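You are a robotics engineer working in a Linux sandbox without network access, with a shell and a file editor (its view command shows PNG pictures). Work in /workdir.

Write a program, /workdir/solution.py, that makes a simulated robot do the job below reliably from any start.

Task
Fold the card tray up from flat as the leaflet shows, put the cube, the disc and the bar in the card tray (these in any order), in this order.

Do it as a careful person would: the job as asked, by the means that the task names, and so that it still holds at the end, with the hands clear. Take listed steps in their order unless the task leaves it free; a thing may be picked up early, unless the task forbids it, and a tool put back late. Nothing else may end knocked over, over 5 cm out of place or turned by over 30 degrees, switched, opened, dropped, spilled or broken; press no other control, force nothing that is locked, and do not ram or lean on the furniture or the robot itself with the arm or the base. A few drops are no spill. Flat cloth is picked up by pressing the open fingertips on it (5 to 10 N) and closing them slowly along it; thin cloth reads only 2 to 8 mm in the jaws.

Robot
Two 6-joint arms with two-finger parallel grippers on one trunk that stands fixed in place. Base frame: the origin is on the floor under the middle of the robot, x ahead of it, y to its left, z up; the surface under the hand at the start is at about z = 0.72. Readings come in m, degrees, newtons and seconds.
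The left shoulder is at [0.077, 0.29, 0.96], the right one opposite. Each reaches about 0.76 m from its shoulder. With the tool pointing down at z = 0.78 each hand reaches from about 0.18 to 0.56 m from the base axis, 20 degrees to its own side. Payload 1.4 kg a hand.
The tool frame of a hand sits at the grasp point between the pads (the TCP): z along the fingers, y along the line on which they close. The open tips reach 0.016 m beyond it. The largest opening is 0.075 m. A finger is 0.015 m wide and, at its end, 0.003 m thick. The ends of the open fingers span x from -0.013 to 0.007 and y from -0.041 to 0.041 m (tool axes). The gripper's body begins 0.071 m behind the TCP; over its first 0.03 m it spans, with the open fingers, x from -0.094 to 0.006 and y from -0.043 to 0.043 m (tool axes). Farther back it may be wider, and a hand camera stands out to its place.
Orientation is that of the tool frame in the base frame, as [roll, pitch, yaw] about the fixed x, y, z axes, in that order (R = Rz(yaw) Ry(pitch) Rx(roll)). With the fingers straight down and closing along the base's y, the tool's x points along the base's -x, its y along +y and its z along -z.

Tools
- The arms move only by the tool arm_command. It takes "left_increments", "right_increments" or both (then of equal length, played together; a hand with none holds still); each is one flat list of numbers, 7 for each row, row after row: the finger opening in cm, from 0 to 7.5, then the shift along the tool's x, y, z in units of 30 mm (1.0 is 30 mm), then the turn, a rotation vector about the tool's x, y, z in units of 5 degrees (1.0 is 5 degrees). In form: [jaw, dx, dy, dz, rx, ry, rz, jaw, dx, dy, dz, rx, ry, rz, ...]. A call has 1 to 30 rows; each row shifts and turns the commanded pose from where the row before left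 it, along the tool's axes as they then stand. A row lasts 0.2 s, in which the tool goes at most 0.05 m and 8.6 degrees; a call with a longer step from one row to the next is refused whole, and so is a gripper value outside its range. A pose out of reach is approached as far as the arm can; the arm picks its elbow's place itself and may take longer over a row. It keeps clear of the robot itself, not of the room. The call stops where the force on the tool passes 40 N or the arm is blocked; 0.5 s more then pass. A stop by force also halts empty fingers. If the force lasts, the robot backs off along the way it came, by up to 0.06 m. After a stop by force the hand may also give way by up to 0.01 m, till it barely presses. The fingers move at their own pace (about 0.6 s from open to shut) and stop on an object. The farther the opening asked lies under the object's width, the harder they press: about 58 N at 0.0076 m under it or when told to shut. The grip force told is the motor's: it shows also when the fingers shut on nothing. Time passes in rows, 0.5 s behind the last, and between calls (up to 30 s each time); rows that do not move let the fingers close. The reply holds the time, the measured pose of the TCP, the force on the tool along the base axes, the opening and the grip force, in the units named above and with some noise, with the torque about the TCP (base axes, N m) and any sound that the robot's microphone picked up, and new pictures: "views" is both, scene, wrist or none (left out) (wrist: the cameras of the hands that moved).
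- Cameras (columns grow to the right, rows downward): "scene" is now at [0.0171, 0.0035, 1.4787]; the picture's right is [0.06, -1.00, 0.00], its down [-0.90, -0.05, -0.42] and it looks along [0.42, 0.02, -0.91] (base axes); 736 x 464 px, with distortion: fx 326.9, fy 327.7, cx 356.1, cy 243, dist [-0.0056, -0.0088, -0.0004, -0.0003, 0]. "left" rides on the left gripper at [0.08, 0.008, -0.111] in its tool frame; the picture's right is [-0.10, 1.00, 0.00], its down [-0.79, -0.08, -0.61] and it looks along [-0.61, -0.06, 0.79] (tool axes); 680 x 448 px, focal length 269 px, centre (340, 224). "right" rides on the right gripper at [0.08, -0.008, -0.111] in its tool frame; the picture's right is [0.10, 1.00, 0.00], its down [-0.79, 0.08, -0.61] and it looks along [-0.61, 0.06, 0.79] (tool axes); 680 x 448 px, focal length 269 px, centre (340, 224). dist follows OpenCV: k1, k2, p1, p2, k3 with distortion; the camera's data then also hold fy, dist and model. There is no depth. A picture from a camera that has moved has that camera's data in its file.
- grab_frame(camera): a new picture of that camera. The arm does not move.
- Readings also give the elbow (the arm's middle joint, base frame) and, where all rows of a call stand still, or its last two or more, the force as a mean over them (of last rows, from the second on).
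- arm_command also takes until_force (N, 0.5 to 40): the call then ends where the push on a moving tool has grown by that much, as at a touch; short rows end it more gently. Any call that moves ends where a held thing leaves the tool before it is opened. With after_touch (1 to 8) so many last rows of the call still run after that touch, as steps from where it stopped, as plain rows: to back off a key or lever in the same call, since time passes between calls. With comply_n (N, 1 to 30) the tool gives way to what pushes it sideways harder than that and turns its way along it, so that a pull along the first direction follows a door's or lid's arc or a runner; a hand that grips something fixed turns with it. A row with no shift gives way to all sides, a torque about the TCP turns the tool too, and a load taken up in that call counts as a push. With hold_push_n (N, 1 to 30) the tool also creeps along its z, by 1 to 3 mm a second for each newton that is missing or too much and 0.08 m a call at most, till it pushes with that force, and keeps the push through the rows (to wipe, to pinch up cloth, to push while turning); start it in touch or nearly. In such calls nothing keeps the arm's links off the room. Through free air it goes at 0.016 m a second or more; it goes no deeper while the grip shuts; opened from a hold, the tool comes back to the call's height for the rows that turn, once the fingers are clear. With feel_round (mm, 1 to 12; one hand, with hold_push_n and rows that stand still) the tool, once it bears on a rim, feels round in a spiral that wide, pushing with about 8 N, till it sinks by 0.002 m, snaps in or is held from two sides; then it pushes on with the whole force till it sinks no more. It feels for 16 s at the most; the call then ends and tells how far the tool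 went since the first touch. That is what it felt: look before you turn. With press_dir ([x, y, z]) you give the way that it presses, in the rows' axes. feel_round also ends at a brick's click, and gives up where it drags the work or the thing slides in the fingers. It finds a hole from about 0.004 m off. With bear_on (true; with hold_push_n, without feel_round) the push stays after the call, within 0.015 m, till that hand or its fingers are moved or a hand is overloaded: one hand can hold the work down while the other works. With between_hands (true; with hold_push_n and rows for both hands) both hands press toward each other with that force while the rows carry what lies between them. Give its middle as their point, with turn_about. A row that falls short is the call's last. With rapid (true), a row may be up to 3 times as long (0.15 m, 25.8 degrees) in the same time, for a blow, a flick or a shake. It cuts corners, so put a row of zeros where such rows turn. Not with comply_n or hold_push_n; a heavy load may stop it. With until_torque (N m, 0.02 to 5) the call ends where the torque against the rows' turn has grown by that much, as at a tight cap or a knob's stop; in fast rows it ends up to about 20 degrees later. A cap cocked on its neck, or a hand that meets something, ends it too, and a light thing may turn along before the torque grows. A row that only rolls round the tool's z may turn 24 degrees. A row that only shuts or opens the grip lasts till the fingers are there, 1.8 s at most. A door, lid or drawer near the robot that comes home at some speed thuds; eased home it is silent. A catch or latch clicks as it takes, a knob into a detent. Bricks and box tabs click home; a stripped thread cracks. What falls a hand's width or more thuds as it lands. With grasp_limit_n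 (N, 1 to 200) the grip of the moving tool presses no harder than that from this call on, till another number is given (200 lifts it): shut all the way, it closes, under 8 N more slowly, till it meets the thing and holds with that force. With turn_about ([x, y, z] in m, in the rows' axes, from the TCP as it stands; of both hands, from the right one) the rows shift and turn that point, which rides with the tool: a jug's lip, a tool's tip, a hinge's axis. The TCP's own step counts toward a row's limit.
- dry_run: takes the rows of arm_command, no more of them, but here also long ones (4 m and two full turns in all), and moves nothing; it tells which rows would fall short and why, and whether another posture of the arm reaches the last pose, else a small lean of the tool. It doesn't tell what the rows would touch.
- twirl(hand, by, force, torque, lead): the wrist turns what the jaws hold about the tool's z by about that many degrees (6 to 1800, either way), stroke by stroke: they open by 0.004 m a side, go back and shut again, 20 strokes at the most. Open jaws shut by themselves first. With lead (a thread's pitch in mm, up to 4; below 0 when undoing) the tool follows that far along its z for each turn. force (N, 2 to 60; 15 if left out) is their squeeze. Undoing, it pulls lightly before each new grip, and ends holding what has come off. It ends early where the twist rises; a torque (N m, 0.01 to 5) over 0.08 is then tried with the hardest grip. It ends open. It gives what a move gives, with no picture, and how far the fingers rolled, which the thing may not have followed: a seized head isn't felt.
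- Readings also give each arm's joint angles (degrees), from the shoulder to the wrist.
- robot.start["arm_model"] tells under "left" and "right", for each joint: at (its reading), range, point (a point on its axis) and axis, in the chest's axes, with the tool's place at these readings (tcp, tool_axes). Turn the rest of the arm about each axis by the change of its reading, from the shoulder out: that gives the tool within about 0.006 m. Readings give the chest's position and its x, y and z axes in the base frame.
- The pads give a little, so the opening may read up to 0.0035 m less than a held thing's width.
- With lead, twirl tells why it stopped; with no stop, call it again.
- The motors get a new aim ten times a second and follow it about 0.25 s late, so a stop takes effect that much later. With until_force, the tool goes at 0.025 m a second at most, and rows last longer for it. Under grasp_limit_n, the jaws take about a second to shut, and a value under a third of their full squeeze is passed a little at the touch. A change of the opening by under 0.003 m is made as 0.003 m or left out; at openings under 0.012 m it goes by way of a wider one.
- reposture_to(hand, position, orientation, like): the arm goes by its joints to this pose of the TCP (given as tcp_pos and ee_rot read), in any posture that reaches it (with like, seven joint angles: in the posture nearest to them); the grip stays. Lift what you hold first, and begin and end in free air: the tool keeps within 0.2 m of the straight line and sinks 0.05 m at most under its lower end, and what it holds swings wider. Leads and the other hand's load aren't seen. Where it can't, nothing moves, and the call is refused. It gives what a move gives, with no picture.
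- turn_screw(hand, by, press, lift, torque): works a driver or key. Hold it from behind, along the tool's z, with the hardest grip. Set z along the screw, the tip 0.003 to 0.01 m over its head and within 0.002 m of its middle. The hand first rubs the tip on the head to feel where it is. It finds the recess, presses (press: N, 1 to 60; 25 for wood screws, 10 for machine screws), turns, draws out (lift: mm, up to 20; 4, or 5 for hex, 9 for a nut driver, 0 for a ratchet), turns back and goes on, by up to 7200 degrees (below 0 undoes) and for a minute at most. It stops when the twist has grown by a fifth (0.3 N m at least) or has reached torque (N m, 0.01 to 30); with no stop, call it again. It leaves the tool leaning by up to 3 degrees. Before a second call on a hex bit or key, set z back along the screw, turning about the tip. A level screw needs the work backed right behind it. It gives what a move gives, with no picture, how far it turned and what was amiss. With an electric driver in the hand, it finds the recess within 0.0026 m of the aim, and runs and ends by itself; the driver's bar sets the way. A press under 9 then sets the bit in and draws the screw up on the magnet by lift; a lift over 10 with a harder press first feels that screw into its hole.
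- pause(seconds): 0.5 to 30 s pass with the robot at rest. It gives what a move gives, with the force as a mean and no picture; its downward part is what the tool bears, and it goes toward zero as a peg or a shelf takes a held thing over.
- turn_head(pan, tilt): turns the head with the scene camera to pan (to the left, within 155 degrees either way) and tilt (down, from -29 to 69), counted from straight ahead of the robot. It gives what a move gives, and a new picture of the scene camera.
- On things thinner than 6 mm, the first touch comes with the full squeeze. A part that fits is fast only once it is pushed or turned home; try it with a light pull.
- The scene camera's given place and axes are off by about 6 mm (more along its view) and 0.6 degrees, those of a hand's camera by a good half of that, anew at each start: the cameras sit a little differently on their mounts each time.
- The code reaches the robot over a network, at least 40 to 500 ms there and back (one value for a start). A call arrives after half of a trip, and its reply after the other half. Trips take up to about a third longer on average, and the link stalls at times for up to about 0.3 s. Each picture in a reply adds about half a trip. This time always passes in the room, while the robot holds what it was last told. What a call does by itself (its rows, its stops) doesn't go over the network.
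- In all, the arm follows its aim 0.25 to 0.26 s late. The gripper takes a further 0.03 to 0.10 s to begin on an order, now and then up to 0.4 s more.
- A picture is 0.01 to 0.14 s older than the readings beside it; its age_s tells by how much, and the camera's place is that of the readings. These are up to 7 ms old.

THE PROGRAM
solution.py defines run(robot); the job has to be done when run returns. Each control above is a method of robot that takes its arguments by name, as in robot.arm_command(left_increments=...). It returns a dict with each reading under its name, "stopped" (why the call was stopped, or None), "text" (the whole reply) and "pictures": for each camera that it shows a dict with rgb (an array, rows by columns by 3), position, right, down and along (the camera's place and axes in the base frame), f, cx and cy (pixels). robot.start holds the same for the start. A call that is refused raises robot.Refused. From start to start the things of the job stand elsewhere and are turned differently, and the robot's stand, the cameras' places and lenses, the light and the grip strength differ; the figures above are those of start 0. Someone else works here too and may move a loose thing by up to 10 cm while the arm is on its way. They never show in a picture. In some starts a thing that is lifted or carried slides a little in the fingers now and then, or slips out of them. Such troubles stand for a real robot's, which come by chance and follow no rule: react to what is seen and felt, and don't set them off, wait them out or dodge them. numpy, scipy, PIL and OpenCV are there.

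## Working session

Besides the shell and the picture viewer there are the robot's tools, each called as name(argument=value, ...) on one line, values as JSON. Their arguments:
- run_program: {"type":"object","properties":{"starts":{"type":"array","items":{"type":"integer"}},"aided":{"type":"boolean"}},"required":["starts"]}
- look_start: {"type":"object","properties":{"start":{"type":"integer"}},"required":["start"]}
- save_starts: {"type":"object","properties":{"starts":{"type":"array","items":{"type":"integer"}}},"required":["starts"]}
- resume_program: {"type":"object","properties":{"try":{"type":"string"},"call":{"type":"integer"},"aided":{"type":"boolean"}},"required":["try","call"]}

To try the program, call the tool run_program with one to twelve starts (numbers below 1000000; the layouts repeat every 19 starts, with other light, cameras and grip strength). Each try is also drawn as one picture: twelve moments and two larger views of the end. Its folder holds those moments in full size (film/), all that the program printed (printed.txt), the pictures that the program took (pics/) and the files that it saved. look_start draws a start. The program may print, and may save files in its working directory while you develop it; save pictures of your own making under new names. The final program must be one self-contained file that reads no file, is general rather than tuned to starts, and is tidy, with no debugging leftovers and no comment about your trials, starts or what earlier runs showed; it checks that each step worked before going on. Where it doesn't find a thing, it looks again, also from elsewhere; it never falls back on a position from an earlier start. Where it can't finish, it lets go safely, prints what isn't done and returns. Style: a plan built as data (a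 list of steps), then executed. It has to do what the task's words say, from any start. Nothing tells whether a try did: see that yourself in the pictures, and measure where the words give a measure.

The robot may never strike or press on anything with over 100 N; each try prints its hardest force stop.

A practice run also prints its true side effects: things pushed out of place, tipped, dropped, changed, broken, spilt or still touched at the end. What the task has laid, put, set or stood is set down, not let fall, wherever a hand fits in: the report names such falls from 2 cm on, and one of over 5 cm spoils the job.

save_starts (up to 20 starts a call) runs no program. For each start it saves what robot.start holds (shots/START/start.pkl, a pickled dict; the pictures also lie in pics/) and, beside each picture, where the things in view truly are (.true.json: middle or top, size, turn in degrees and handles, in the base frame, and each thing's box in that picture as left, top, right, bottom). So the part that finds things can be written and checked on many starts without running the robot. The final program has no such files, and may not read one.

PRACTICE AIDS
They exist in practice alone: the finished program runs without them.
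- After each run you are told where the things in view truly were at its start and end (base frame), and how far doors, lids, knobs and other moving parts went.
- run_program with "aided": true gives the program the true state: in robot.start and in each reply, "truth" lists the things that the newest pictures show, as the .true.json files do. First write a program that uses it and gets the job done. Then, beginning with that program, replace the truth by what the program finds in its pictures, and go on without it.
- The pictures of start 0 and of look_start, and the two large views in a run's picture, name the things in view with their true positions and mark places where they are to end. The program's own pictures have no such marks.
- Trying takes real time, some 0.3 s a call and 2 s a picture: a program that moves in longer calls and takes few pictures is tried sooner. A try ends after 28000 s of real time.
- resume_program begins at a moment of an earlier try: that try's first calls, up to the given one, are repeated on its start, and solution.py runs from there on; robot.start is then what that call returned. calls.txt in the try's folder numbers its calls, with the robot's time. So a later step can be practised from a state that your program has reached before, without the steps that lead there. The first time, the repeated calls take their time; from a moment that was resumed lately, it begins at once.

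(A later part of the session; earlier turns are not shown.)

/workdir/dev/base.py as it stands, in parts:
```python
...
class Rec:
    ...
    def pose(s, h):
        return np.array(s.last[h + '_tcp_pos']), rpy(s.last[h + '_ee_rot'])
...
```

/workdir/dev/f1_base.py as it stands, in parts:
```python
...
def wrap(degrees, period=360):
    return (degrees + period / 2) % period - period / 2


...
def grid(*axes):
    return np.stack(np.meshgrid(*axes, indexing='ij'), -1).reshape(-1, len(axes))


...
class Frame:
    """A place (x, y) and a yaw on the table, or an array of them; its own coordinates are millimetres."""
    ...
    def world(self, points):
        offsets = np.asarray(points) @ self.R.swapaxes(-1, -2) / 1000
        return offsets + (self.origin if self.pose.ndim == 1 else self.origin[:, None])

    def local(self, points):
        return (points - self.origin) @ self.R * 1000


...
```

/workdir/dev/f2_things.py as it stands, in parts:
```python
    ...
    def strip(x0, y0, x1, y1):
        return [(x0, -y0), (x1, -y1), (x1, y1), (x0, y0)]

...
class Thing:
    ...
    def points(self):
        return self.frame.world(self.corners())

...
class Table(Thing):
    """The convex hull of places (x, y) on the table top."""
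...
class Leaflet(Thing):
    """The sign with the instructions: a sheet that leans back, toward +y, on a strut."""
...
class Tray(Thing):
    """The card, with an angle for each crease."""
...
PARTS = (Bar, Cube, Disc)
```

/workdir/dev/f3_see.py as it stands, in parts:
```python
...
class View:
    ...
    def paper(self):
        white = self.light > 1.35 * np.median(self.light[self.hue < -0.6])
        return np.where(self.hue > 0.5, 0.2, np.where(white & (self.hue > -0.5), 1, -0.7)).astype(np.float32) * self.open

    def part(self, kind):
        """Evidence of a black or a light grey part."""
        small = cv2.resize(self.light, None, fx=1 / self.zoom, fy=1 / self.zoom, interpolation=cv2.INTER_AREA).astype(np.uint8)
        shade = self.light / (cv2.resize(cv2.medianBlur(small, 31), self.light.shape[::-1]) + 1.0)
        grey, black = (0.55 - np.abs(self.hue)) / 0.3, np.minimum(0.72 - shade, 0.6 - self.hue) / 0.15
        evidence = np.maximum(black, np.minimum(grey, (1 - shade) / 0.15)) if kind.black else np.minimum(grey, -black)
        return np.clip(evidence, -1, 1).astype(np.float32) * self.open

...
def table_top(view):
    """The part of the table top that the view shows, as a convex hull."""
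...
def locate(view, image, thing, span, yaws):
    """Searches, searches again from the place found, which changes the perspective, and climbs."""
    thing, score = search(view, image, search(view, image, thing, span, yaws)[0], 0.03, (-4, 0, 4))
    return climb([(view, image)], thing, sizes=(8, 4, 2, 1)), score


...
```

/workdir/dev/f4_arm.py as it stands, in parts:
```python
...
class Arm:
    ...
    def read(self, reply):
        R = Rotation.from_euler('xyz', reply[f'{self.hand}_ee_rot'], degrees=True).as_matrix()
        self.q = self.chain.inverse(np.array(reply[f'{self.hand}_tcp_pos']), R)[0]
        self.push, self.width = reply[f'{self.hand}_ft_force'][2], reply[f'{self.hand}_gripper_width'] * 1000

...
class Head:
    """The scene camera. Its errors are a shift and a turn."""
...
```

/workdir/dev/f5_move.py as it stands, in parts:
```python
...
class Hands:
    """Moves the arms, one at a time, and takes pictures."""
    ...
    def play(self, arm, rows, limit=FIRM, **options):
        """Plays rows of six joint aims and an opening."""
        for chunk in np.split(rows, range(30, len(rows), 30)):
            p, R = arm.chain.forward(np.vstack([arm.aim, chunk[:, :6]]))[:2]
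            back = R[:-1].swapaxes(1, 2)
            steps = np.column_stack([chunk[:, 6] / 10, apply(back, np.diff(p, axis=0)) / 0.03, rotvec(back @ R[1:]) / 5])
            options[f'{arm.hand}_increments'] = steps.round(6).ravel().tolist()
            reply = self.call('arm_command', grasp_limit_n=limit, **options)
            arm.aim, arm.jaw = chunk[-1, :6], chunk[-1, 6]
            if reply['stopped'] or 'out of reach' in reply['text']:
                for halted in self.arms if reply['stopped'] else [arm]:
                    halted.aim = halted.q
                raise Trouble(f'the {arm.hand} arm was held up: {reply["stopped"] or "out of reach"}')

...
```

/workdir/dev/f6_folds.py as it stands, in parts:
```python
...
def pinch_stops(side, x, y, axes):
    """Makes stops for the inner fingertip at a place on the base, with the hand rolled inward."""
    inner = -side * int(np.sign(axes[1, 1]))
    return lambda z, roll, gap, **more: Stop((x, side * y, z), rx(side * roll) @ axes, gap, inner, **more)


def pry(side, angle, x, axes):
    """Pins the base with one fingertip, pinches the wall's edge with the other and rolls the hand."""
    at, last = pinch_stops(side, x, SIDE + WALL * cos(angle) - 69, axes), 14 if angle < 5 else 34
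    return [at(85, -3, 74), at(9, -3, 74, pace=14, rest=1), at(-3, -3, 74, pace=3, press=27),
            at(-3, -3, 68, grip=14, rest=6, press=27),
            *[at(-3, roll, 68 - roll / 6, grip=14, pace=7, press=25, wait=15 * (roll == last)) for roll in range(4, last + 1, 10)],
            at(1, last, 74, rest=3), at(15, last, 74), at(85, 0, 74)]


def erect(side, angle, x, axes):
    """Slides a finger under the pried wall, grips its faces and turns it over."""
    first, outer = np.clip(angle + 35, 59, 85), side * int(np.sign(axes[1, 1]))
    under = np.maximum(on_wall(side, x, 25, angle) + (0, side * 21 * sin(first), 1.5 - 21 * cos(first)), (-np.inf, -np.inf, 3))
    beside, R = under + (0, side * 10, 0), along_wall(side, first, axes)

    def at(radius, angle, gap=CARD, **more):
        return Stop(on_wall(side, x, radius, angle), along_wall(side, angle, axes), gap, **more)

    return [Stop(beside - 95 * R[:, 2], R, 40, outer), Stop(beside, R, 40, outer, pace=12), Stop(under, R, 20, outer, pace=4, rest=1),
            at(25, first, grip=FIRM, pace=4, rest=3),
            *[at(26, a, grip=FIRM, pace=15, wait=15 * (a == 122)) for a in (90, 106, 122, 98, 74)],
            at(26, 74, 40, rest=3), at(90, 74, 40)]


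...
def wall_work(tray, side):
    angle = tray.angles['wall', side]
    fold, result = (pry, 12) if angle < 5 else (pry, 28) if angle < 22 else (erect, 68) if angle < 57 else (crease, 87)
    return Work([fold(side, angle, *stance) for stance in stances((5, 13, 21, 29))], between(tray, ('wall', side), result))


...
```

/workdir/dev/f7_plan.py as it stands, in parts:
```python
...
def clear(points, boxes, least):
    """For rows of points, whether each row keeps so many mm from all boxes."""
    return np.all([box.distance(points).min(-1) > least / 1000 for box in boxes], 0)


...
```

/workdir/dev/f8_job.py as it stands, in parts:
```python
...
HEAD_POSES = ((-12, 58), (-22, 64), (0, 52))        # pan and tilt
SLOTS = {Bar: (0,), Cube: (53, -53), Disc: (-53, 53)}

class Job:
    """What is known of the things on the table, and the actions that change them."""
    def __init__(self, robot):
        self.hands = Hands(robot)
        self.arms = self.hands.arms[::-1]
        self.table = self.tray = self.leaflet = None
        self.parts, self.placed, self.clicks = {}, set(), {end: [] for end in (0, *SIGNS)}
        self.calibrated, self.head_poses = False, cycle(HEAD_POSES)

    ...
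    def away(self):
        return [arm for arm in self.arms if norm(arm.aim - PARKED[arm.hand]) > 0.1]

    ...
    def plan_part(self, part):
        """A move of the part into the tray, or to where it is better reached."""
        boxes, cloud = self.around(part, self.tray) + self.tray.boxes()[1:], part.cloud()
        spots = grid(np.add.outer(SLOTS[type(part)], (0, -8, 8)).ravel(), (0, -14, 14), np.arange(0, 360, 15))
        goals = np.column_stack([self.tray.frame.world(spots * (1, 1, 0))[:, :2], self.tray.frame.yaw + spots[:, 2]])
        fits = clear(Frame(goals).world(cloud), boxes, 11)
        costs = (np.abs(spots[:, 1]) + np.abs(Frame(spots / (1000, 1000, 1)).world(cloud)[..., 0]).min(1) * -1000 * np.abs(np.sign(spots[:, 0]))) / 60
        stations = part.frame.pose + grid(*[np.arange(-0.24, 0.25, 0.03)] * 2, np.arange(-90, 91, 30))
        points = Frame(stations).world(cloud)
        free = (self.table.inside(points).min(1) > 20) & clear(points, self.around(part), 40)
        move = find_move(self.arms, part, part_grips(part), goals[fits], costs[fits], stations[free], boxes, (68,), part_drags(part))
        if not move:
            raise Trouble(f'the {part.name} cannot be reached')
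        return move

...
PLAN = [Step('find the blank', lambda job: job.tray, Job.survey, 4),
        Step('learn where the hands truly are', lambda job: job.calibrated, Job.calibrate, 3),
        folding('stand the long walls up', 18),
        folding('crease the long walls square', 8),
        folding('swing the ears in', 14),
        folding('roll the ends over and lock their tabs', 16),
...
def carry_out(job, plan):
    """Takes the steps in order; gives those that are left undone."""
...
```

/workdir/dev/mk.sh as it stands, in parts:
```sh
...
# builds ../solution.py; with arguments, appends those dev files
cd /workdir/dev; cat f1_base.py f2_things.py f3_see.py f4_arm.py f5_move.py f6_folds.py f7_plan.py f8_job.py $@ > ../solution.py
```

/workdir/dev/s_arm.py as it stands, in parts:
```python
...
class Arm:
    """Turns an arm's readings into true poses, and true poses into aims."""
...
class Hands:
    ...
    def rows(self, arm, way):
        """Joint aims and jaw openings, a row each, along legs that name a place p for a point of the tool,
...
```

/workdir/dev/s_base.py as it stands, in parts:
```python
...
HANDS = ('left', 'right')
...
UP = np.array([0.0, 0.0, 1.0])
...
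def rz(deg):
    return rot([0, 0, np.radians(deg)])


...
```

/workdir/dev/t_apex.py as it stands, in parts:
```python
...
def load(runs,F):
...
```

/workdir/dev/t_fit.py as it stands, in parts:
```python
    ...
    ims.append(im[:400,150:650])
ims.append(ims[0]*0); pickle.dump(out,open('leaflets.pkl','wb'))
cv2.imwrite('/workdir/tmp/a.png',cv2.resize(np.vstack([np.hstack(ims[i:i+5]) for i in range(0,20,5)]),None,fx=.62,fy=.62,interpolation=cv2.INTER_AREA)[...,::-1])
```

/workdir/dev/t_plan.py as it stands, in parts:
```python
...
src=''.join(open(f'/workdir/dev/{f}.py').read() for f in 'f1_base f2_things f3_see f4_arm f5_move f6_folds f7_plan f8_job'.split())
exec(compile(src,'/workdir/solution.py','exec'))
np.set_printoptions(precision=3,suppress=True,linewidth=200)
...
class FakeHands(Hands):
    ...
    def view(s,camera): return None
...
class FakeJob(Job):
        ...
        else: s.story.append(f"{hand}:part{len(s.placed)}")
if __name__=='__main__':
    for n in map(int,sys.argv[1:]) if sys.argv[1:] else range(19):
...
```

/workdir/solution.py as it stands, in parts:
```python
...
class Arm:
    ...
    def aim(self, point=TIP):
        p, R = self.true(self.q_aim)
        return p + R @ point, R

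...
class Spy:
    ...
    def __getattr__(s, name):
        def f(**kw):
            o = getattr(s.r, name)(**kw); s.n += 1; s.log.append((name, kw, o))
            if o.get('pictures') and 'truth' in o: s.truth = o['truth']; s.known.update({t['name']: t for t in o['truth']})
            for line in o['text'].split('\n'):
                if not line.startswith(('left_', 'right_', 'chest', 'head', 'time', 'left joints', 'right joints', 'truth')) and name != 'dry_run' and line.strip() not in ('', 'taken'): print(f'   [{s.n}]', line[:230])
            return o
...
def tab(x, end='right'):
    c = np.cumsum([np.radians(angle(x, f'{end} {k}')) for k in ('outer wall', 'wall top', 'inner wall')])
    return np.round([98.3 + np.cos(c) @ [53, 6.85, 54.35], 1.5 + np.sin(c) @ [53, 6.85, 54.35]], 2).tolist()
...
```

```bash
cd /workdir/dev; cat > mkworlds.py <<'EOF'
import sys,pickle,json,time,numpy as np,os
src=''.join(open(f'/workdir/dev/{f}.py').read() for f in 'f1_base f2_things f3_see f4_arm'.split()); exec(src)
np.set_printoptions(precision=3,suppress=True,linewidth=200)
W={}
for n in range(10):
    L=pickle.load(open(f'/workdir/runs/056_start{n}/log.pkl','rb')); o=L[-1][2]
    scene=Head().view(o['pictures']['scene']); table=table_top(scene); middle=table.points().mean(0)[:2]
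    leaflet=locate(scene, scene.paper(), Leaflet((*middle, -135)), 0.35, np.arange(-60, 61, 5))[0]
    T={t['name']:t for t in L[0][2]['truth']+o['truth']}
    w=dict(table=table.points()[:,:2],leaflet=leaflet.frame.pose)
    for name,key,dy in (('card tray','tray',0),('cube','cube',0),('disc','disc',0),('bar','bar',90)):
        w[key]=np.array([*T[name]['centre'][:2],T[name]['yaw']+dy])
    W[n]=w; print(n,w['leaflet'],w['tray'],w['bar'],w['cube'],w['disc'])
pickle.dump(W,open('worlds.pkl','wb'))
EOF
python mkworlds.py; time python t_plan.py 0 1 2
```

```text
0 [   0.625   -0.184 -148.878] [   0.326   -0.109 -165.   ] [  0.557   0.08  234.   ] [ 0.438  0.164 66.   ] [  0.531   0.146 163.   ]
1 [   0.506   -0.221 -120.122] [   0.28    -0.202 -126.   ] [ 0.469  0.1   68.   ] [  0.539  -0.014 -85.   ] [0.577 0.087 7.   ]
2 [   0.585   -0.284 -126.122] [   0.429   -0.195 -111.   ] [ 0.657  0.102 13.   ] [  0.526   0.097 -98.   ] [   0.707    0.04  -138.   ]
3 [   0.608   -0.33  -173.476] [   0.375   -0.205 -137.   ] [  0.54    0.105 217.   ] [   0.636    0.042 -165.   ] [ 0.692 -0.086 39.   ]
4 [   0.622   -0.277 -147.878] [   0.345   -0.142 -100.   ] [  0.501   0.132 258.   ] [  0.575   0.168 -15.   ] [  0.558   0.042 167.   ]
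5 [   0.484   -0.256 -140.28 ] [   0.341   -0.108 -114.   ] [  0.652   0.169 200.   ] [   0.679   -0.058 -138.   ] [  0.563   0.054 159.   ]
6 [   0.596   -0.21  -115.   ] [   0.404   -0.052 -149.   ] [  0.645   0.204 154.   ] [  0.55    0.197 -84.   ] [  0.613   0.104 138.   ]
7 [   0.549   -0.222 -120.   ] [   0.305   -0.135 -102.   ] [  0.584   0.133 154.   ] [   0.416    0.142 -155.   ] [ 0.509  0.099 11.   ]
8 [   0.631   -0.336 -125.634] [   0.332   -0.21  -168.   ] [  0.725  -0.117 199.   ] [   0.449   -0.019 -158.   ] [   0.633   -0.083 -103.   ]
9 [   0.64    -0.349 -181.122] [  0.442  -0.201 -99.   ] [  0.65   -0.151 197.   ] [ 0.531  0.044 74.   ] [   0.392    0.056 -127.   ]Traceback (most recent call last):
  File "/workdir/dev/t_plan.py", line 41, in <module>
    t=time.time(); job=FakeJob(n); undone=carry_out(job,PLAN)
                                          ~~~~~~~~~^^^^^^^^^^
  File "/workdir/solution.py", line 1454, in carry_out
  File "/workdir/solution.py", line 1206, in survey
  File "/workdir/solution.py", line 349, in table_top
    outlines = [m / np.sqrt(1 + m * m / 4) ** 0.5 * 5 / np.sqrt(len(m)) for m in outline_misses(errors, moved)]
      ^^^^^^^^^^^^^^^
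AttributeError: 'NoneType' object has no attribute 'from_above'

real	0m0.308s
user	0m0.452s
sys	0m0.060s
```

```bash
cd /workdir/dev; python - <<'EOF'
import pickle,numpy as np
W=pickle.load(open('worlds.pkl','rb')); L=pickle.load(open('leaflets.pkl','rb'))
for n in (3,9): W[n]['leaflet']=L[n]
pickle.dump(W,open('worlds.pkl','wb'))
s=open('t_plan.py').read()
s=s.replace("if __name__=='__main__':","PLAN[0].act,PLAN[1].act=FakeJob.survey,FakeJob.calibrate\nif __name__=='__main__':").replace("compile(src,'/workdir/solution.py','exec')","compile(src,'/workdir/tmp/sol.py','exec')").replace("exec(compile","open('/workdir/tmp/sol.py','w').write(src); exec(compile")
open('t_plan.py','w').write(s)
EOF
time python t_plan.py 0 1 2
```

```text
0 [   0.326   -0.109 -165.   ] r:w+12 r:w+28 r:w+68 r:w-12 r:w-28 r:w-68 r:w+87 r:w-87 [r 0.35,-0.12,-100] r:e++90 l:e-+90 r:e+-90 [r 0.33,-0.12,90] r:e--90 r:o-31 r:o-90 r:o+31 l:o+90 l:part1 l:part2 l:part3 | ok 7s rows 2470
put the disc in the tray: the disc cannot be reached
put the disc in the tray: the disc cannot be reached
put the disc in the tray: the disc cannot be reached
put the disc in the tray: the disc cannot be reached
put the disc in the tray: the disc cannot be reached
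put the disc in the tray: the disc cannot be reached
put the disc in the tray: the disc cannot be reached
put the disc in the tray: the disc cannot be reached
1 [   0.28    -0.202 -126.   ] r:w+12 r:w+28 [r 0.31,-0.12,-120] r:w+68 r:w-12 r:w-28 [r 0.35,-0.18,-140] r:w-68 r:w+87 r:w-87 l:e--90 [r 0.37,-0.04,-90] r:e++90 l:e-+90 r:e+-90 r:o+31 r:o+90 l:o-31 l:o-90 l:part1 l:part2 | UNDONE put the disc in the tray 12s rows 2382
put the disc in the tray: the disc cannot be reached
put the disc in the tray: the disc cannot be reached
put the disc in the tray: the disc cannot be reached
put the disc in the tray: the disc cannot be reached
put the disc in the tray: the disc cannot be reached
put the disc in the tray: the disc cannot be reached
put the disc in the tray: the disc cannot be reached
put the disc in the tray: the disc cannot be reached
2 [   0.429   -0.195 -111.   ] r:w+12 r:w+28 [r 0.37,-0.12,-50] l:w+68 r:w-12 r:w-28 r:w-68 r:w+87 r:w-87 r:e++90 r:e+-90 [r 0.39,-0.06,-100] l:e-+90 l:e--90 r:o+31 r:o+90 l:o-31 l:o-90 l:part1 l:part2 | UNDONE put the disc in the tray 13s rows 2397
real	0m31.715s
user	0m30.967s
sys	0m0.940s
```

```bash
cd /workdir/dev; python - <<'EOF'
s=open('f8_job.py').read()
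a=s.index("        spots = grid(np.add"); b=s.index("        stations = part.frame.pose")
s=s[:a]+'''        yaws = [yaw for yaw in range(0, 360, 15) if np.abs(cloud @ rz(yaw)[0]).max() < 24]
        spots = grid(SLOTS[type(part)], (0, -12, 12), yaws)
        goals = self.tray.frame.world(spots) * (1, 1, 0) + (spots + self.tray.frame.yaw) * UP
        fits, costs = clear(Frame(goals).world(cloud), boxes, 9), np.abs(spots[:, 1]) / 60
'''+s[b:]
s=s.replace("SLOTS = {Bar: (0,), Cube: (53, -53), Disc: (-53, 53)}","SLOTS = {Bar: (0,), Cube: (52, -52), Disc: (52, -52)}       # where along the tray each part may go")
open('f8_job.py','w').write(s)
EOF
(python t_plan.py 1 2 3 4 5 | uniq > ../tmp/p1.txt &  python t_plan.py 6 7 8 9 | uniq > ../tmp/p2.txt; wait); cat ../tmp/p1.txt ../tmp/p2.txt
```

```text
1 [   0.28    -0.202 -126.   ] r:w+12 r:w+28 [r 0.31,-0.12,-120] r:w+68 r:w-12 r:w-28 [r 0.35,-0.18,-140] r:w-68 r:w+87 r:w-87 l:e--90 [r 0.37,-0.04,-90] r:e++90 l:e-+90 r:e+-90 r:o+31 r:o+90 l:o-31 l:o-90 l:part1 l:part2 l:part3 | ok 7s rows 2467
2 [   0.429   -0.195 -111.   ] r:w+12 r:w+28 [r 0.37,-0.12,-50] l:w+68 r:w-12 r:w-28 r:w-68 r:w+87 r:w-87 r:e++90 r:e+-90 [r 0.39,-0.06,-100] l:e-+90 l:e--90 r:o+31 r:o+90 l:o-31 l:o-90 l:part1 l:part2 l:part2 l:part3 | ok 11s rows 2551
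3 [   0.375   -0.205 -137.   ] r:w+12 r:w+28 r:w+68 r:w-12 r:w-28 r:w-68 r:w+87 r:w-87 r:e++90 l:e--90 [r 0.35,-0.16,-100] r:e+-90 [r 0.45,-0.10,130] r:e-+90 r:o+31 l:o+90 r:o-31 [r 0.45,-0.06,90] r:o-90 l:part1 l:part2 r:part2 r:part3 | ok 10s rows 2635
4 [   0.345   -0.142 -100.   ] r:w+12 r:w+28 [r 0.37,-0.12,-50] l:w+68 r:w-12 r:w-28 r:w-68 r:w+87 r:w-87 r:e++90 r:e+-90 [r 0.37,-0.12,90] r:e--90 r:e-+90 r:o-31 r:o-90 r:o+31 l:o+90 l:part1 l:part2 l:part3 | ok 8s rows 2462
5 [   0.341   -0.108 -114.   ] r:w+12 r:w+28 r:w+68 r:w-12 r:w-28 [r 0.31,-0.10,-90] [l 0.41,-0.00,-80] l:w-68 r:w+87 l:w-87 r:e++90 l:e-+90 r:e+-90 [r 0.39,-0.02,-100] l:e--90 r:o+31 r:o+90 l:o-31 l:o-90 l:part1 r:part2 l:part3 | ok 9s rows 2454
6 [   0.404   -0.052 -149.   ] r:w+12 r:w+28 r:w+68 r:w-12 r:w-28 r:w-68 r:w+87 r:w-87 l:e--90 [r 0.39,-0.04,-90] r:e++90 l:e-+90 r:e+-90 r:o+31 r:o+90 l:o-31 l:o-90 l:part1 l:part2 l:part3 | ok 6s rows 2383
7 [   0.305   -0.135 -102.   ] r:w+12 r:w+28 r:w+68 [r 0.39,-0.18,-110] r:w-12 r:w-28 r:w-68 r:w+87 r:w-87 r:e++90 r:e+-90 l:e--90 [r 0.37,-0.12,-90] l:e-+90 r:o+31 r:o+90 r:o-31 l:o-90 l:part1 l:part2 l:part3 | ok 7s rows 2400
8 [   0.332   -0.21  -168.   ] r:w+12 r:w+28 r:w+68 r:w-12 r:w-28 r:w-68 r:w+87 r:w-87 [r 0.43,-0.24,-120] r:e++90 r:e+-90 [r 0.37,-0.20,100] r:e--90 r:e-+90 r:o+31 l:o+90 r:o-31 r:o-90 r:part1 r:part2 r:part3 | ok 5s rows 2384
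9 [  0.442  -0.201 -99.   ] r:w+12 r:w+28 [r 0.39,-0.22,-100] [r 0.37,-0.18,-60] l:w+68 r:w-12 r:w-28 r:w-68 r:w+87 r:w-87 r:e++90 r:e+-90 [r 0.33,-0.20,90] r:e--90 r:e-+90 r:o-31 r:o-90 r:o+31 l:o+90 r:part1 l:part2 r:part3 | ok 9s rows 2467
```

```bash
cd /workdir/dev; cat > dh.py <<'EOF'


# ======================================================================== dev harness
import pickle, time, traceback, os
np.set_printoptions(precision=1, suppress=True, linewidth=200)
RESUME, UNTIL, ACTS, VERBOSE = None, 99, 999, False
class Halt(Exception): pass
class Spy:
    def __init__(s, robot, state):
        s.r, s.Refused, s.log = robot, robot.Refused, []
        s.start = state['start'] if state else dict(robot.start)
        s.n, s.known = (state['n'], state['known']) if state else (0, {})
        s.t = robot.start['time_s']; s.note(robot.start)
    def note(s, o):
        if o.get('pictures') and 'truth' in o: s.known.update({t['name']: t for t in o['truth']})
        s.t = o.get('time_s', s.t)
    def __getattr__(s, name):
        def f(**kw):
            if VERBOSE and name == 'arm_command': kw['views'] = VERBOSE
            o = getattr(s.r, name)(**kw); s.n += 1; s.note(o)
            s.log.append((s.n, name, kw, {k: v for k, v in o.items() if k != 'pictures'}))
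            for line in o['text'].split('\n'):
                if not line.startswith(('left_', 'right_', 'chest', 'head', 'time', 'left joints', 'right joints', 'truth')) and line.strip() not in ('', 'taken'): print(f'   [{s.n}]', line[:150])
            return o
        return f
def short(c): return c[0][0] + ''.join('+' if k > 0 else '-' for k in c[1:])
def true_angles(job):
    K = job.hands.robot.known
    if 'card tray' not in K: return {}
    f = 1 if abs(wrap(K['card tray']['yaw'] - job.tray.frame.yaw)) < 90 else -1
    E, S = {f: 'right', -f: 'left'}, {f: 'back', -f: 'front'}
    name = lambda c: f'{S[c[1]]} wall' if c[0] == 'wall' else f'{E[c[1]]} {S[c[2]]} ear' if c[0] == 'ear' else E[c[1]] + {'outer': ' outer wall', 'top': ' wall top', 'inner': ' inner wall'}[c[0]]
    return {c: K.get('card tray ' + name(c), {'now': np.nan})['now'] for c in Tray.CREASES}
def report(job):
    if not job.tray: return ''
    K, T, t = job.hands.robot.known, true_angles(job), job.tray
    s = f'({t.frame.pose[0]:.3f},{t.frame.pose[1]:.3f},{wrap(t.frame.yaw):.0f})'
    if T: s += f" err {(t.frame.pose[:2] - K['card tray']['centre'][:2]) * 1000} {wrap(t.frame.yaw - K['card tray']['yaw'], 180):.0f}"
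    old = getattr(job, 'shown', {}); job.shown = {c: (a, T.get(c, a)) for c, a in t.angles.items()}
    for c, (a, b) in reversed(job.shown.items()):
        if max(abs(a - old.get(c, (0, 0))[0]), abs(b - old.get(c, (0, 0))[1])) > 2.5: s += f' {short(c)} {a:.0f}' + (f'/{b:.0f}' if T else '')
        else: job.shown[c] = old.get(c, (0, 0))
    return s
def parts_report(job):
    K = job.hands.robot.known
    return ' '.join(f"{k.name}{'*' * (k in job.placed)} " + (f"{(p.frame.pose[:2] - K[k.name]['centre'][:2]) * 1000}{wrap(p.frame.yaw - K[k.name]['yaw'] - 90, k.period):.0f}" if k.name in K else str(p.frame.pose * (1000, 1000, 1))) for k, p in job.parts.items())
def save_state(job):
    spy = job.hands.robot
    d = dict(start=spy.start, n=spy.n, known=spy.known, head=dict(job.hands.cameras['scene'].__dict__),
             arms=[{k: v for k, v in a.__dict__.items() if k != 'chain'} for a in job.hands.arms],
             table=job.table and job.table.points()[:, :2], tray=job.tray and (job.tray.frame.pose, job.tray.angles), leaflet=job.leaflet and job.leaflet.frame.pose,
             parts={k.name: p.frame.pose for k, p in job.parts.items()}, placed=[k.name for k in job.placed],
             rest={k: v for k, v in job.__dict__.items() if k not in ('hands', 'arms', 'table', 'tray', 'leaflet', 'parts', 'placed', 'head_poses', 'shown')})
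    pickle.dump(d, open(f'state_{spy.n}.pkl', 'wb'))
def load_state(job, d):
    job.hands.cameras['scene'].__dict__.update(d['head'])
    for a, v in zip(job.hands.arms, d['arms']): a.__dict__.update(v)
    if d['tray']: job.table, job.tray, job.leaflet = Table(d['table']), Tray(*d['tray']), Leaflet(d['leaflet'])
    job.parts = {k: k(d['parts'][k.name]) for k in PARTS if k.name in d['parts']}; job.placed = {k for k in PARTS if k.name in d['placed']}
    job.__dict__.update(d['rest'])
def pack(view): return {k: v.astype(np.float16) if k in ('hue', 'light', 'open') else v for k, v in view.__dict__.items()}
_fit_tray, _follow, FITS, NOTES = fit_tray, Hands.follow, [], []
def fit_tray(views, guesses, spreads, span, yaws):
    out = _fit_tray(views, guesses, spreads, span, yaws); NOTES.append(f'q{out[1]:.2f}')
    pickle.dump(dict(views=[pack(v) for v in views], guesses=[(g.frame.pose, g.angles) for g in guesses], spreads=spreads, span=span, yaws=yaws,
                     out=(out[0].frame.pose, out[0].angles, out[1]), truth=JOB.tray and true_angles(JOB), known=JOB.hands.robot.known), open(f'fit_{JOB.hands.robot.n}.pkl', 'wb'))
    return out
def follow(self, arm, frame, stops):
    if len(stops) > 1:
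        R = stops[0].R
        NOTES.append(f'{arm.hand[0]}{len(stops)}@{self.robot.n}')
    _follow(self, arm, frame, stops)
Hands.follow = follow
def wrapped(step):
    def act(job):
        global ACTS
        if ACTS <= 0: raise Halt
        ACTS -= 1
        try: step.act(job)
        finally:
            print(f"{job.hands.robot.n} t{job.hands.robot.t:.0f} {step.aim.split()[0]} {' '.join(NOTES)} {report(job)} {parts_report(job) if step.aim.split()[0] in ('put', 'find', 'learn') else ''}"); NOTES.clear()
            if not job.away(): save_state(job)
    return replace(step, act=act)
def run(robot):
    global JOB
    state = RESUME and pickle.load(open('/workdir/runs/' + RESUME, 'rb'))
    spy = Spy(robot, state); JOB = job = Job(spy)
    if state: load_state(job, state); report(job) if job.tray else 0
    try:
        if 'experiment' in globals(): return experiment(job)
        undone = carry_out(job, [wrapped(s) for s in PLAN[state['step'] if state and 'step' in state else FIRST:UNTIL]])
        print('UNDONE', [s.aim for s in undone][:1], 'clicks', {k: len(v) for k, v in job.clicks.items()})
    except Halt: print('halt')
    except Exception: print(traceback.format_exc()[-900:])
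    finally: pickle.dump(spy.log, open('log.pkl', 'wb'))
FIRST = 0
EOF
cat > mk.sh <<'EOF'
#!/bin/bash
# ./mk.sh            -> the final program;  ./mk.sh 'SETTINGS' [files] -> with the dev harness
cd /workdir/dev; cat f1_base.py f2_things.py f3_see.py f4_arm.py f5_move.py f6_folds.py f7_plan.py f8_job.py > ../solution.py
if [ $# -gt 0 ]; then cat dh.py >> ../solution.py; echo "$1" >> ../solution.py; shift; for f in $@; do cat $f >> ../solution.py; done; fi
python -m py_compile ../solution.py
EOF
./mk.sh 'ACTS=5'
```

```text
(no output)
```

run_program(starts=[0], aided=true)

```text
start 0: the program ran to its end; ended at 200 s after 93 calls; force stops 0; side effects: none; picture: runs/057_start0/film.png
truly, at the start (base frame, m): card tray middle [0.326, -0.109, 0.721], turned -165.0 degrees; cube middle [0.438, 0.164, 0.736], turned 66.0 degrees; card tray inside top [0.327, -0.113, 0.723], turned -165.0 degrees; disc middle [0.531, 0.146, 0.73], turned 163.0 degrees; bar middle [0.557, 0.08, 0.729], turned 144.0 degrees; card tray front wall middle [0.303, -0.024, 0.721], turned to 0.0 degrees (shut 90.0, open 0.0); card tray back wall middle [0.348, -0.195, 0.721], turned to 0.0 degrees (shut 90.0, open 0.0); card tray right outer wall middle [0.205, -0.141, 0.721], turned to 0.0 degrees (shut 90.0, open 0.0); card tray left outer wall middle [0.446, -0.077, 0.721], turned to 0.0 degrees (shut 90.0, open 0.0); card tray right front ear middle [0.185, -0.057, 0.721], turned to 0.0 degrees (shut 90.0, open 0.0); card tray left front ear middle [0.421, 0.006, 0.721], turned to 0.0 degrees (shut 90.0, open 0.0); card tray right wall top middle [0.176, -0.149, 0.721], turned to 0.0 degrees (shut 90.0, open 0.0); card tray left wall top middle [0.475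, -0.07, 0.721], turned to 0.0 degrees (shut 90.0, open 0.0); card tray right back ear middle [0.23, -0.225, 0.721], turned to 0.0 degrees (shut 90.0, open 0.0); card tray left back ear middle [0.466, -0.162, 0.721], turned to 0.0 degrees (shut 90.0, open 0.0); card tray right inner wall middle [0.147, -0.157, 0.721], turned to 0.0 degrees (shut 90.0, open 0.0)
truly, at the end (base frame, m): card tray middle [0.331, -0.104, 0.721], turned -167.0 degrees; cube middle [0.438, 0.164, 0.736], turned 66.0 degrees; card tray inside top [0.332, -0.108, 0.723], turned -167.0 degrees; disc middle [0.531, 0.146, 0.73], turned 163.0 degrees; bar middle [0.557, 0.08, 0.729], turned 144.0 degrees; black hose plug middle [0.174, -0.518, 0.727], turned 45.0 degrees; card tray right back ear middle [0.232, -0.215, 0.728], turned to 0.1 degrees (shut 90.0, open 0.0); black air hose middle [0.076, -0.421, 0.724]; red hose plug middle [0.148, -0.558, 0.727], turned 45.0 degrees; red air hose middle [0.043, -0.453, 0.724]; card tray back wall middle [0.351, -0.189, 0.728], turned to 14.1 degrees (shut 90.0, open 0.0); yellow hose plug middle [0.115, -0.592, 0.727], turned 45.0 degrees; yellow air hose middle [0.01, -0.486, 0.724]; card tray right wall top middle [0.18, -0.139, 0.722], turned to -0.0 degrees (shut 90.0, open 0.0); card tray right inner wall middle [0.152, -0.146, 0.722], turned to -0.0 degrees (shut 90.0, open 0.0); card tray right outer wall middle [0.209, -0.132, 0.722], turned to 0.1 degrees (shut 90.0, open 0.0)
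truly, parts that move: card tray front wall turns from 90 (shut) to 0 (open) degrees: 0 at the start, 0 to 0.2 on the way, 0.2 at the end; card tray back wall turns from 90 (shut) to 0 (open) degrees: 0 at the start, 0 to 29.4 on the way, 14.1 at the end; card tray right outer wall turns from 90 (shut) to 0 (open) degrees: 0 at the start, 0 to 0.2 on the way, 0.1 at the end; card tray left outer wall turns from 90 (shut) to 0 (open) degrees: 0 at the start, 0 to 0.1 on the way, 0 at the end; card tray right front ear turns from 90 (shut) to 0 (open) degrees: 0 at the start, 0 to 0.2 on the way, 0.2 at the end; card tray left front ear turns from 90 (shut) to 0 (open) degrees: 0 at the start, 0 to 0.1 on the way, 0.1 at the end; card tray right wall top turns from 90 (shut) to 0 (open) degrees: 0 at the start, 0 to 0 on the way, -0 at the end; card tray left wall top turns from 90 (shut) to 0 (open) degrees: 0 at the start, 0 to 0 on the way, -0 at the end
6 t10 find q0.77 (0.321,-0.114,-165) err [-4.7 -5. ] -0 bar [-0.2 -6.5]-6 cube [-3.8 -3.8]11 disc [ 3.  -2.9]-6
42 t70 learn q0.76 (0.326,-0.109,-165) err [-0.4  0. ] -0 bar [1.9 0.1]-2 cube [0.4 0.5]14 disc [3.6 1.2]2
56 t111 stand r8@44 q0.83 (0.329,-0.118,-165) err [ 1.1 -0.2] -0 
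70 t149 stand r8@58 q0.84 (0.330,-0.121,-165) err [ 1.  -0.2] 0 w+ 10/8 
93 t200 stand r10@72 q0.84 (0.332,-0.105,-167) err [ 1.1 -0.7] 0 w+ 16/14 
halt
```

```bash
cd /workdir/dev; cat > lg.py <<'EOF'
"""dev: python lg.py RUN a b  -> readings of calls a..b in the tray frame of the last state before a"""
import sys,pickle,glob,re,numpy as np
exec(''.join(open(f'/workdir/dev/{f}.py').read() for f in 'f1_base f2_things f3_see f4_arm'.split()))
np.set_printoptions(precision=1,suppress=True,linewidth=200)
run=glob.glob(f'/workdir/runs/{sys.argv[1]}*')[0]; a,b=int(sys.argv[2]),int(sys.argv[3])
if len(sys.argv)>4: sf='/workdir/runs/'+sys.argv[4]
else:
    k=max([n for f in glob.glob(run+'/state_*.pkl') if (n:=int(re.findall(r'state_(\d+)',f)[0]))<a],default=None)
    sf=f'{run}/state_{k}.pkl' if k is not None else '/workdir/runs/'+open(run+'/resumed.txt').read()
d=pickle.load(open(sf,'rb')); arms={}
for h,v in zip(HANDS,d['arms']): arms[h]=Arm(d['start'],h); arms[h].__dict__.update(v)
F=Frame(d['tray'][0])
def ang(R):
    R=F.R.T@R@np.diag([-1,1,-1]); h,t,r=Rotation.from_matrix(R).as_euler('ZYX',degrees=True); return f'h{h:.0f} t{-t:.0f} r{r:.0f}'
for n,name,kw,o in pickle.load(open(run+'/log.pkl','rb')):
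    if not a<=n<=b or 'left_tcp_pos' not in o: continue
    hs=[h for h in HANDS if f'{h}_increments' in kw] or (hs if name=='pause' else [])
    for h in hs:
        arm=arms[h]; arm.read(o); p,R=arm.tip(arm.q); rows=np.reshape(kw.get(f'{h}_increments',[0]*7),(-1,7))
        T=' '.join(f"{''.join(w[0] for w in t['name'].split()[2:])}={t['now']:.0f}" for t in o.get('truth',[]) if abs(t.get('now',0))>2) if o.get('pictures',kw.get('views')) else ''
        print(n,h[0],len(rows) if name!='pause' else 'P',f'tip {F.local(p)} {ang(R)} F {F.R.T@o[h+"_ft_force"]} jaw {rows[-1,0]*10:.0f}/{arm.width:.1f} g{o[h+"_grip_force"]:.0f}',T,o['stopped'] or '')
EOF
sed -i "s|    spy = Spy(robot, state); JOB|    if state: open('resumed.txt', 'w').write(RESUME)\n    spy = Spy(robot, state); JOB|" dh.py
python lg.py 057 43 54; python lg.py 057 57 68;  python lg.py 057 71 91; grep -n "def pry\|def pinch" -A22 e2[1-4].py | head -80
```

```text
43 r 11 tip [ 1.5 85.2 84.9] h-180 t4 r3 F [5.  0.2 0.9] jaw 74/75.1 g0  
45 r 11 tip [ 0.9 85.3 -0.1] h-180 t5 r3 F [ 2.3  0.1 13.6] jaw 74/74.8 g0  
46 r 2 tip [ 1.5 85.9 -1.4] h180 t4 r2 F [ 1.9  0.  26.1] jaw 74/74.8 g0  
47 r 7 tip [ 1.6 83.9 -1.3] h-180 t4 r2 F [-0.9  2.9 24.7] jaw 0/65.8 g13  
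48 r 3 tip [ 1.6 83.2  2.6] h-179 t4 r-4 F [-0.3  5.9 23.2] jaw 0/65.5 g11  
49 r 5 tip [ 1.1 75.3  5.6] h-178 t4 r-13 F [-2.5 -1.5 15.7] jaw 0/43.2 g0  
50 r 1 tip [ 1.8 72.8  3.3] h-178 t4 r-12 F [-0.6 -3.3 22.8] jaw 0/31.0 g0  
51 r P tip [ 0.2 67.5  0.5] h-179 t4 r-11 F [ 0.6 -5.3 18.6] jaw 0/0.0 g25  
52 r 8 tip [-4.7 86.9 83.8] h179 t6 r-1 F [-0.9  0.4 -3.4] jaw 74/74.2 g0  
53 r 12 tip [ 41.2  38.  128.8] h115 t-9 r19 F [-4.4  0.7 -0.6] jaw 75/74.2 g0  
57 r 11 tip [ 1.7 85.2 83.4] h180 t5 r3 F [3.5 0.5 1.6] jaw 74/74.2 g0  
59 r 11 tip [ 1.5 84.5 -0.4] h180 t5 r3 F [ 3.  -0.9 14.1] jaw 74/74.2 g0  
60 r 2 tip [ 2.6 85.  -1.7] h180 t4 r2 F [ 0.8 -1.4 29.1] jaw 74/74.2 g0  
61 r 7 tip [ 2.3 83.4 -1.5] h-180 t4 r2 F [-1.6  2.1 26.2] jaw 0/66.7 g10  
62 r 3 tip [ 2.4 82.6  2.7] h-179 t4 r-5 F [-2.2  5.7 24.2] jaw 0/66.1 g15  
63 r 5 tip [ 1.9 81.3  8.4] h-178 t4 r-15 F [ 1.6  2.5 19.9] jaw 0/65.0 g10  
64 r 1 tip [ 2.1 81.7  8.1] h-178 t4 r-15 F [ 0.3  2.2 26.9] jaw 0/65.0 g9  
65 r P tip [ 2.3 82.   8.5] h-178 t4 r-15 F [ 1.   1.7 26. ] jaw 0/64.1 g13  
66 r 8 tip [-4.8 86.6 82.9] h179 t6 r-1 F [-0.7 -0.5 -2.1] jaw 74/74.2 g0  
67 r 12 tip [ 41.1  36.5 129.7] h114 t-10 r19 F [-4.9  0.1 -0.6] jaw 75/74.2 g0  
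71 r 11 tip [ 2.8 84.1 83. ] h180 t5 r3 F [ 3.7 -0.3 -0.1] jaw 74/74.2 g0  
73 r 11 tip [ 0.7 83.4 -0.4] h180 t5 r2 F [ 3.1 -0.4 13.1] jaw 74/73.9 g0  
74 r 2 tip [ 1.4 83.9 -1.3] h180 t4 r2 F [ 0.6 -1.2 25.7] jaw 74/73.9 g0  
75 r 7 tip [ 1.7 82.8 -1.3] h180 t4 r2 F [-0.1  2.7 25.1] jaw 0/65.5 g15  
76 r 3 tip [ 1.5 82.2  2.7] h-179 t4 r-4 F [ 1.   5.2 22.1] jaw 0/65.0 g12  
77 r 5 tip [ 1.3 81.   8.6] h-179 t4 r-15 F [-0.2  2.  22. ] jaw 0/63.5 g12  
78 r 5 tip [ 0.7 78.9 11.3] h-177 t4 r-25 F [3.2 1.7 7.8] jaw 0/45.2 g0  
79 r 1 tip [ 0.3 77.8  6.9] h-177 t4 r-25 F [-0.8 -2.6 10.7] jaw 0/25.8 g0  
80 r 1 tip [ 0.6 76.3  3.1] h-177 t4 r-25 F [ 0.4 -4.2 15.2] jaw 0/9.9 g0  
81 r 1 tip [ 0.6 76.1  0.1] h-177 t4 r-25 F [ 0.7 -4.6 20.2] jaw 0/0.0 g40  
82 r 1 tip [ 0.9 76.6 -0.3] h-177 t4 r-25 F [ 0.8 -7.7 23.6] jaw 0/0.0 g39  
83 r 5 tip [ 0.4 75.3  0.2] h-176 t3 r-35 F [ 2.2 -0.1  8.4] jaw 0/0.0 g40  
84 r 1 tip [ 0.4 75.7 -0.3] h-176 t3 r-36 F [ 1.1 -3.2 15.8] jaw 0/0.0 g40  
85 r 1 tip [ 1.1 77.4 -1.1] h-175 t3 r-37 F [ 0.2 -6.3 20.6] jaw 0/0.0 g40  
86 r 1 tip [ 1.7 78.9 -1.3] h-175 t3 r-37 F [ 0.1 -6.7 21.3] jaw 0/0.0 g40  
87 r 1 tip [ 2.4 79.5 -1.8] h-175 t2 r-38 F [-0.2 -8.2 23.7] jaw 0/0.0 g40  
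88 r P tip [ 2.2 81.1 -1.3] h-175 t2 r-38 F [-2.2 -7.  20.9] jaw 0/0.0 g40  
89 r 11 tip [-4.3 86.8 84.4] h179 t6 r-1 F [-5.4 -0.8 -1.7] jaw 74/74.2 g0  
90 r 12 tip [ 40.7  36.8 132.7] h113 t-10 r19 F [-3.9 -0.4  0.2] jaw 75/74.2 g0  
e23.py:8:def pry2(x, side, top, grip, force, xt=10, head=180, tilt=5, hand='right', dwell=0):
e23.py-9-    h = x.h; a = h.arms[hand]; k = hand[0]; T = x.T; s = side if head == 180 else -side
e23.py-10-    th = angle(x, WN[side]); edge = 61.5 + 53.4 * cosd(th) + 1.5 * sind(th)
e23.py-11-    Rf = lambda r: x.f.R @ rx(side * r) @ tool(head, tilt)
e23.py-12-    y = edge + 5 - 74; pt = finger(s, .074)
e23.py-13-    h.move({hand: [dict(p=T(xt, side * y, 30 + 53 * sind(th)), R=Rf(-3), jaw=.074, point=pt)]})
e23.py-14-    z = lean_on(x, hand, (xt, side * y), pt, force)
e23.py-15-    h.move({hand: [dict(jaw=0, rows=3, rest=3)]}, grasp_limit_n=grip)
e23.py-16-    w0 = a.width * 1000; pt = finger(s, w0 / 1000); y = x.f.local(a.aim(pt)[0])[1] * side - 3; x.rep(f'shut {w0} {h.reply[hand + "_grip_force"]}', k, pt)
e23.py-17-    c = w0 - 53.4 * cosd(th); ths = np.arange(th, 130); E = np.array([c + 53.4 * cosd(ths), 53.4 * sind(ths)])
e23.py-18-    h0 = E[:, 0] @ [sind(3), cosd(3)]; dist = np.hypot(*E); rolls = np.degrees(np.arctan2(E[1], E[0]) - np.arcsin(np.clip(h0 / dist, -1, 1))); jaws = np.sqrt(np.maximum(dist ** 2 - h0 ** 2, 0))
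e23.py-19-    n = rolls.argmax() + 1
e23.py-20-    for lo, hi in zip([-3] + top, top):
e23.py-21-        h.move({hand: [dict(p=T(xt, side * y, z), point=finger(s, np.interp(r, rolls[:n], jaws[:n]) / 1000), R=Rf(r), rows=1) for r in np.linspace(lo, hi, int((hi - lo) / 2.5) + 1)[1:]] + [dict(rest=1)]}, views='wrist')
e23.py-22-        x.rep(f'roll {hi} want {np.interp(hi, rolls[:n], ths[:n]):.0f} {np.interp(hi, rolls[:n], jaws[:n]):.1f}: {a.width} {h.reply[hand + "_grip_force"]}', k, finger(s, a.width))
e23.py-23-    if dwell: h.call('pause', seconds=dwell)
e23.py-24-    pt = finger(s, .074)
e23.py-25-    h.move({hand: [dict(p=T(xt, side * y, 0), point=pt, jaw=0.074, rows=3, rest=1), dict(p=T(xt, side * y, 15)), dict(p=T(xt, side * y, 70), R=Rf(0))]}, views='wrist', grasp_limit_n=200); retruth(x); x.rep('off', '')
e23.py-26-def erect2(x, side, top=125, xt=10, head=180, tilt=10, lean=33, hand='right'):
e23.py-27-    h = x.h; a = h.arms[hand]; k = hand[0]; T = x.T; th = angle(x, WN[side]); s = side if head == 180 else -side
e23.py-28-    W = lambda a, r: T(xt, side * (61.5 + r * cosd(a)), 1.5 + r * sind(a))
e23.py-29-    Rw = lambda a: x.f.R @ rx(side * (a - 90)) @ tool(head, tilt)
e23.py-30-    first = max(th, 90 - lean); R = Rw(first); jaw = .04; pt = finger(-s, jaw)
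```

```bash
cd /workdir/dev; python - <<'EOF'
s=open('f6_folds.py').read()
a=s.index("def pry("); b=s.index("def erect(")
s=s[:a]+'''def pry(side, angle, x, axes):
    """Pins the base with one fingertip, pinches the wall's edge with the other and rolls the hand.

    The fingers close on as the hand rolls, so that the inner one keeps sliding and its friction sets their squeeze.
    """
    width, closing = WALL * cos(angle + 4), 6.5 + angle / 3
    at, tight = (pinch_stops(side, x, y, axes) for y in (SIDE + width - 69, SIDE - 8))
    return [at(85, -4, 74), at(9, -4, 74, pace=14, rest=1), at(-3, -4, 74, pace=3, press=27),
            *[tight(-3, roll, width + 7 - closing * (roll + 4) / 38, pace=7, rest=3 * (roll < 0), press=26, wait=20 * (roll == 34))
              for roll in (-4, 6, 16, 25, 34)],
            at(1, 34, 74, rest=3), at(15, 34, 74), at(85, 0, 74)]


'''+s[b:]
s=s.replace("(pry, 12) if angle < 5 else (pry, 28) if angle < 22 else","(pry, 24) if angle < 20 else")
open('f6_folds.py','w').write(s)
s=open('dh.py').read()
s=s.replace("s.log.append((s.n, name, kw, {k: v for k, v in o.items() if k != 'pictures'}))","s.log.append((s.n, name, kw, {k: bool(v) if k == 'pictures' else v for k, v in o.items()}))")
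open('dh.py','w').write(s)
EOF
./mk.sh 'RESUME="057_start0/state_42.pkl"; FIRST=2; ACTS=2; VERBOSE="wrist"'
```

```text
(no output)
```

resume_program(try="057_start0", call=42, aided=true)

```text
start 0: the program ran to its end; ended at 148 s after 33 calls; force stops 1, the hardest at 40 N; side effects: none; picture: runs/058_start0/film.png
truly, at the start (base frame, m): card tray middle [0.326, -0.109, 0.721], turned -165.0 degrees; cube middle [0.438, 0.164, 0.736], turned 66.0 degrees; card tray inside top [0.327, -0.113, 0.723], turned -165.0 degrees; disc middle [0.531, 0.146, 0.73], turned 163.0 degrees; bar middle [0.557, 0.08, 0.729], turned 144.0 degrees; card tray front wall middle [0.303, -0.024, 0.721], turned to 0.0 degrees (shut 90.0, open 0.0); card tray back wall middle [0.348, -0.195, 0.721], turned to 0.0 degrees (shut 90.0, open 0.0); card tray right outer wall middle [0.205, -0.141, 0.721], turned to 0.0 degrees (shut 90.0, open 0.0); card tray left outer wall middle [0.446, -0.077, 0.721], turned to 0.0 degrees (shut 90.0, open 0.0); card tray right front ear middle [0.185, -0.057, 0.721], turned to 0.0 degrees (shut 90.0, open 0.0); card tray left front ear middle [0.421, 0.006, 0.721], turned to 0.0 degrees (shut 90.0, open 0.0); card tray right wall top middle [0.176, -0.149, 0.721], turned to 0.0 degrees (shut 90.0, open 0.0); card tray left wall top middle [0.475, -0.07, 0.721], turned to 0.0 degrees (shut 90.0, open 0.0); card tray right back ear middle [0.23, -0.225, 0.721], turned to 0.0 degrees (shut 90.0, open 0.0); card tray left back ear middle [0.466, -0.162, 0.721], turned to 0.0 degrees (shut 90.0, open 0.0); card tray right inner wall middle [0.147, -0.157, 0.721], turned to 0.0 degrees (shut 90.0, open 0.0)
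truly, at the end (base frame, m): card tray middle [0.325, -0.113, 0.722], turned -166.0 degrees; cube middle [0.438, 0.164, 0.736], turned 66.0 degrees; card tray inside top [0.326, -0.117, 0.723], turned -166.0 degrees; disc middle [0.531, 0.146, 0.73], turned 163.0 degrees; bar middle [0.557, 0.08, 0.729], turned 144.0 degrees; black hose plug middle [0.174, -0.518, 0.727], turned 45.0 degrees; card tray right back ear middle [0.228, -0.227, 0.724], turned to 0.4 degrees (shut 90.0, open 0.0); black air hose middle [0.076, -0.421, 0.724]; red hose plug middle [0.148, -0.558, 0.727], turned 45.0 degrees; red air hose middle [0.043, -0.453, 0.724]; card tray back wall middle [0.347, -0.198, 0.724], turned to 5.6 degrees (shut 90.0, open 0.0); card tray right wall top middle [0.175, -0.151, 0.722], turned to -0.0 degrees (shut 90.0, open 0.0); card tray right inner wall middle [0.147, -0.158, 0.722], turned to -0.0 degrees (shut 90.0, open 0.0); card tray right outer wall middle [0.204, -0.144, 0.722], turned to 0.2 degrees (shut 90.0, open 0.0); yellow hose plug middle [0.115, -0.592, 0.727], turned 45.0 degrees; yellow air hose middle [0.01, -0.486, 0.724]
truly, parts that move: card tray front wall turns from 90 (shut) to 0 (open) degrees: 0 at the start, 0 to 0 on the way, -0 at the end; card tray back wall turns from 90 (shut) to 0 (open) degrees: 0 at the start, 0 to 21.8 on the way, 5.6 at the end; card tray right outer wall turns from 90 (shut) to 0 (open) degrees: 0 at the start, 0 to 0.4 on the way, 0.2 at the end; card tray left outer wall turns from 90 (shut) to 0 (open) degrees: 0 at the start, 0 to 0.8 on the way, 0.3 at the end; card tray right front ear turns from 90 (shut) to 0 (open) degrees: 0 at the start, 0 to 0.4 on the way, 0.4 at the end; card tray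 left front ear turns from 90 (shut) to 0 (open) degrees: 0 at the start, 0 to 0 on the way, 0 at the end; card tray right wall top turns from 90 (shut) to 0 (open) degrees: 0 at the start, 0 to 0 on the way, -0 at the end; card tray left wall top turns from 90 (shut) to 0 (open) degrees: 0 at the start, 0 to 0 on the way, -0 at the end
   [47] stops so far: 1, the hardest at 40 N
   [47] stopped in row 2 (right hand): the force on the tool passed its limit at 40 N (the readings are from after the stop); the commanded pose is now the me
   [48] stops so far: 1, the hardest at 40 N
   [49] stops so far: 1, the hardest at 40 N
   [50] stops so far: 1, the hardest at 40 N
   [51] stops so far: 1, the hardest at 40 N
   [52] stops so far: 1, the hardest at 40 N
   [53] stops so far: 1, the hardest at 40 N
   [55] stops so far: 1, the hardest at 40 N
56 t96 stand r10@44 q0.83 (0.327,-0.110,-165) err [0.5 0.5] -0 
stand the long walls up: the right arm was held up: stopped in row 2 (right hand): the force on the tool passed its limit at 40 N (the readings are from after the stop); the commanded pose is now the measured one
   [57] stops so far: 1, the hardest at 40 N
   [59] stops so far: 1, the hardest at 40 N
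   [60] stops so far: 1, the hardest at 40 N
   [61] stops so far: 1, the hardest at 40 N
   [62] stops so far: 1, the hardest at 40 N
   [63] stops so far: 1, the hardest at 40 N
   [64] stops so far: 1, the hardest at 40 N
   [65] stops so far: 1, the hardest at 40 N
   [66] stops so far: 1, the hardest at 40 N
   [67] stops so far: 1, the hardest at 40 N
   [68] stops so far: 1, the hardest at 40 N
   [69] stops so far: 1, the hardest at 40 N
   [70] stops so far: 1, the hardest at 40 N
   [71] stops so far: 1, the hardest at 40 N
   [72] stops so far: 1, the hardest at 40 N
   [74] stops so far: 1, the hardest at 40 N
75 t147 stand r10@58 q0.83 (0.327,-0.113,-166) err [2.  0.2] 0 w+ 8/6 
halt
```

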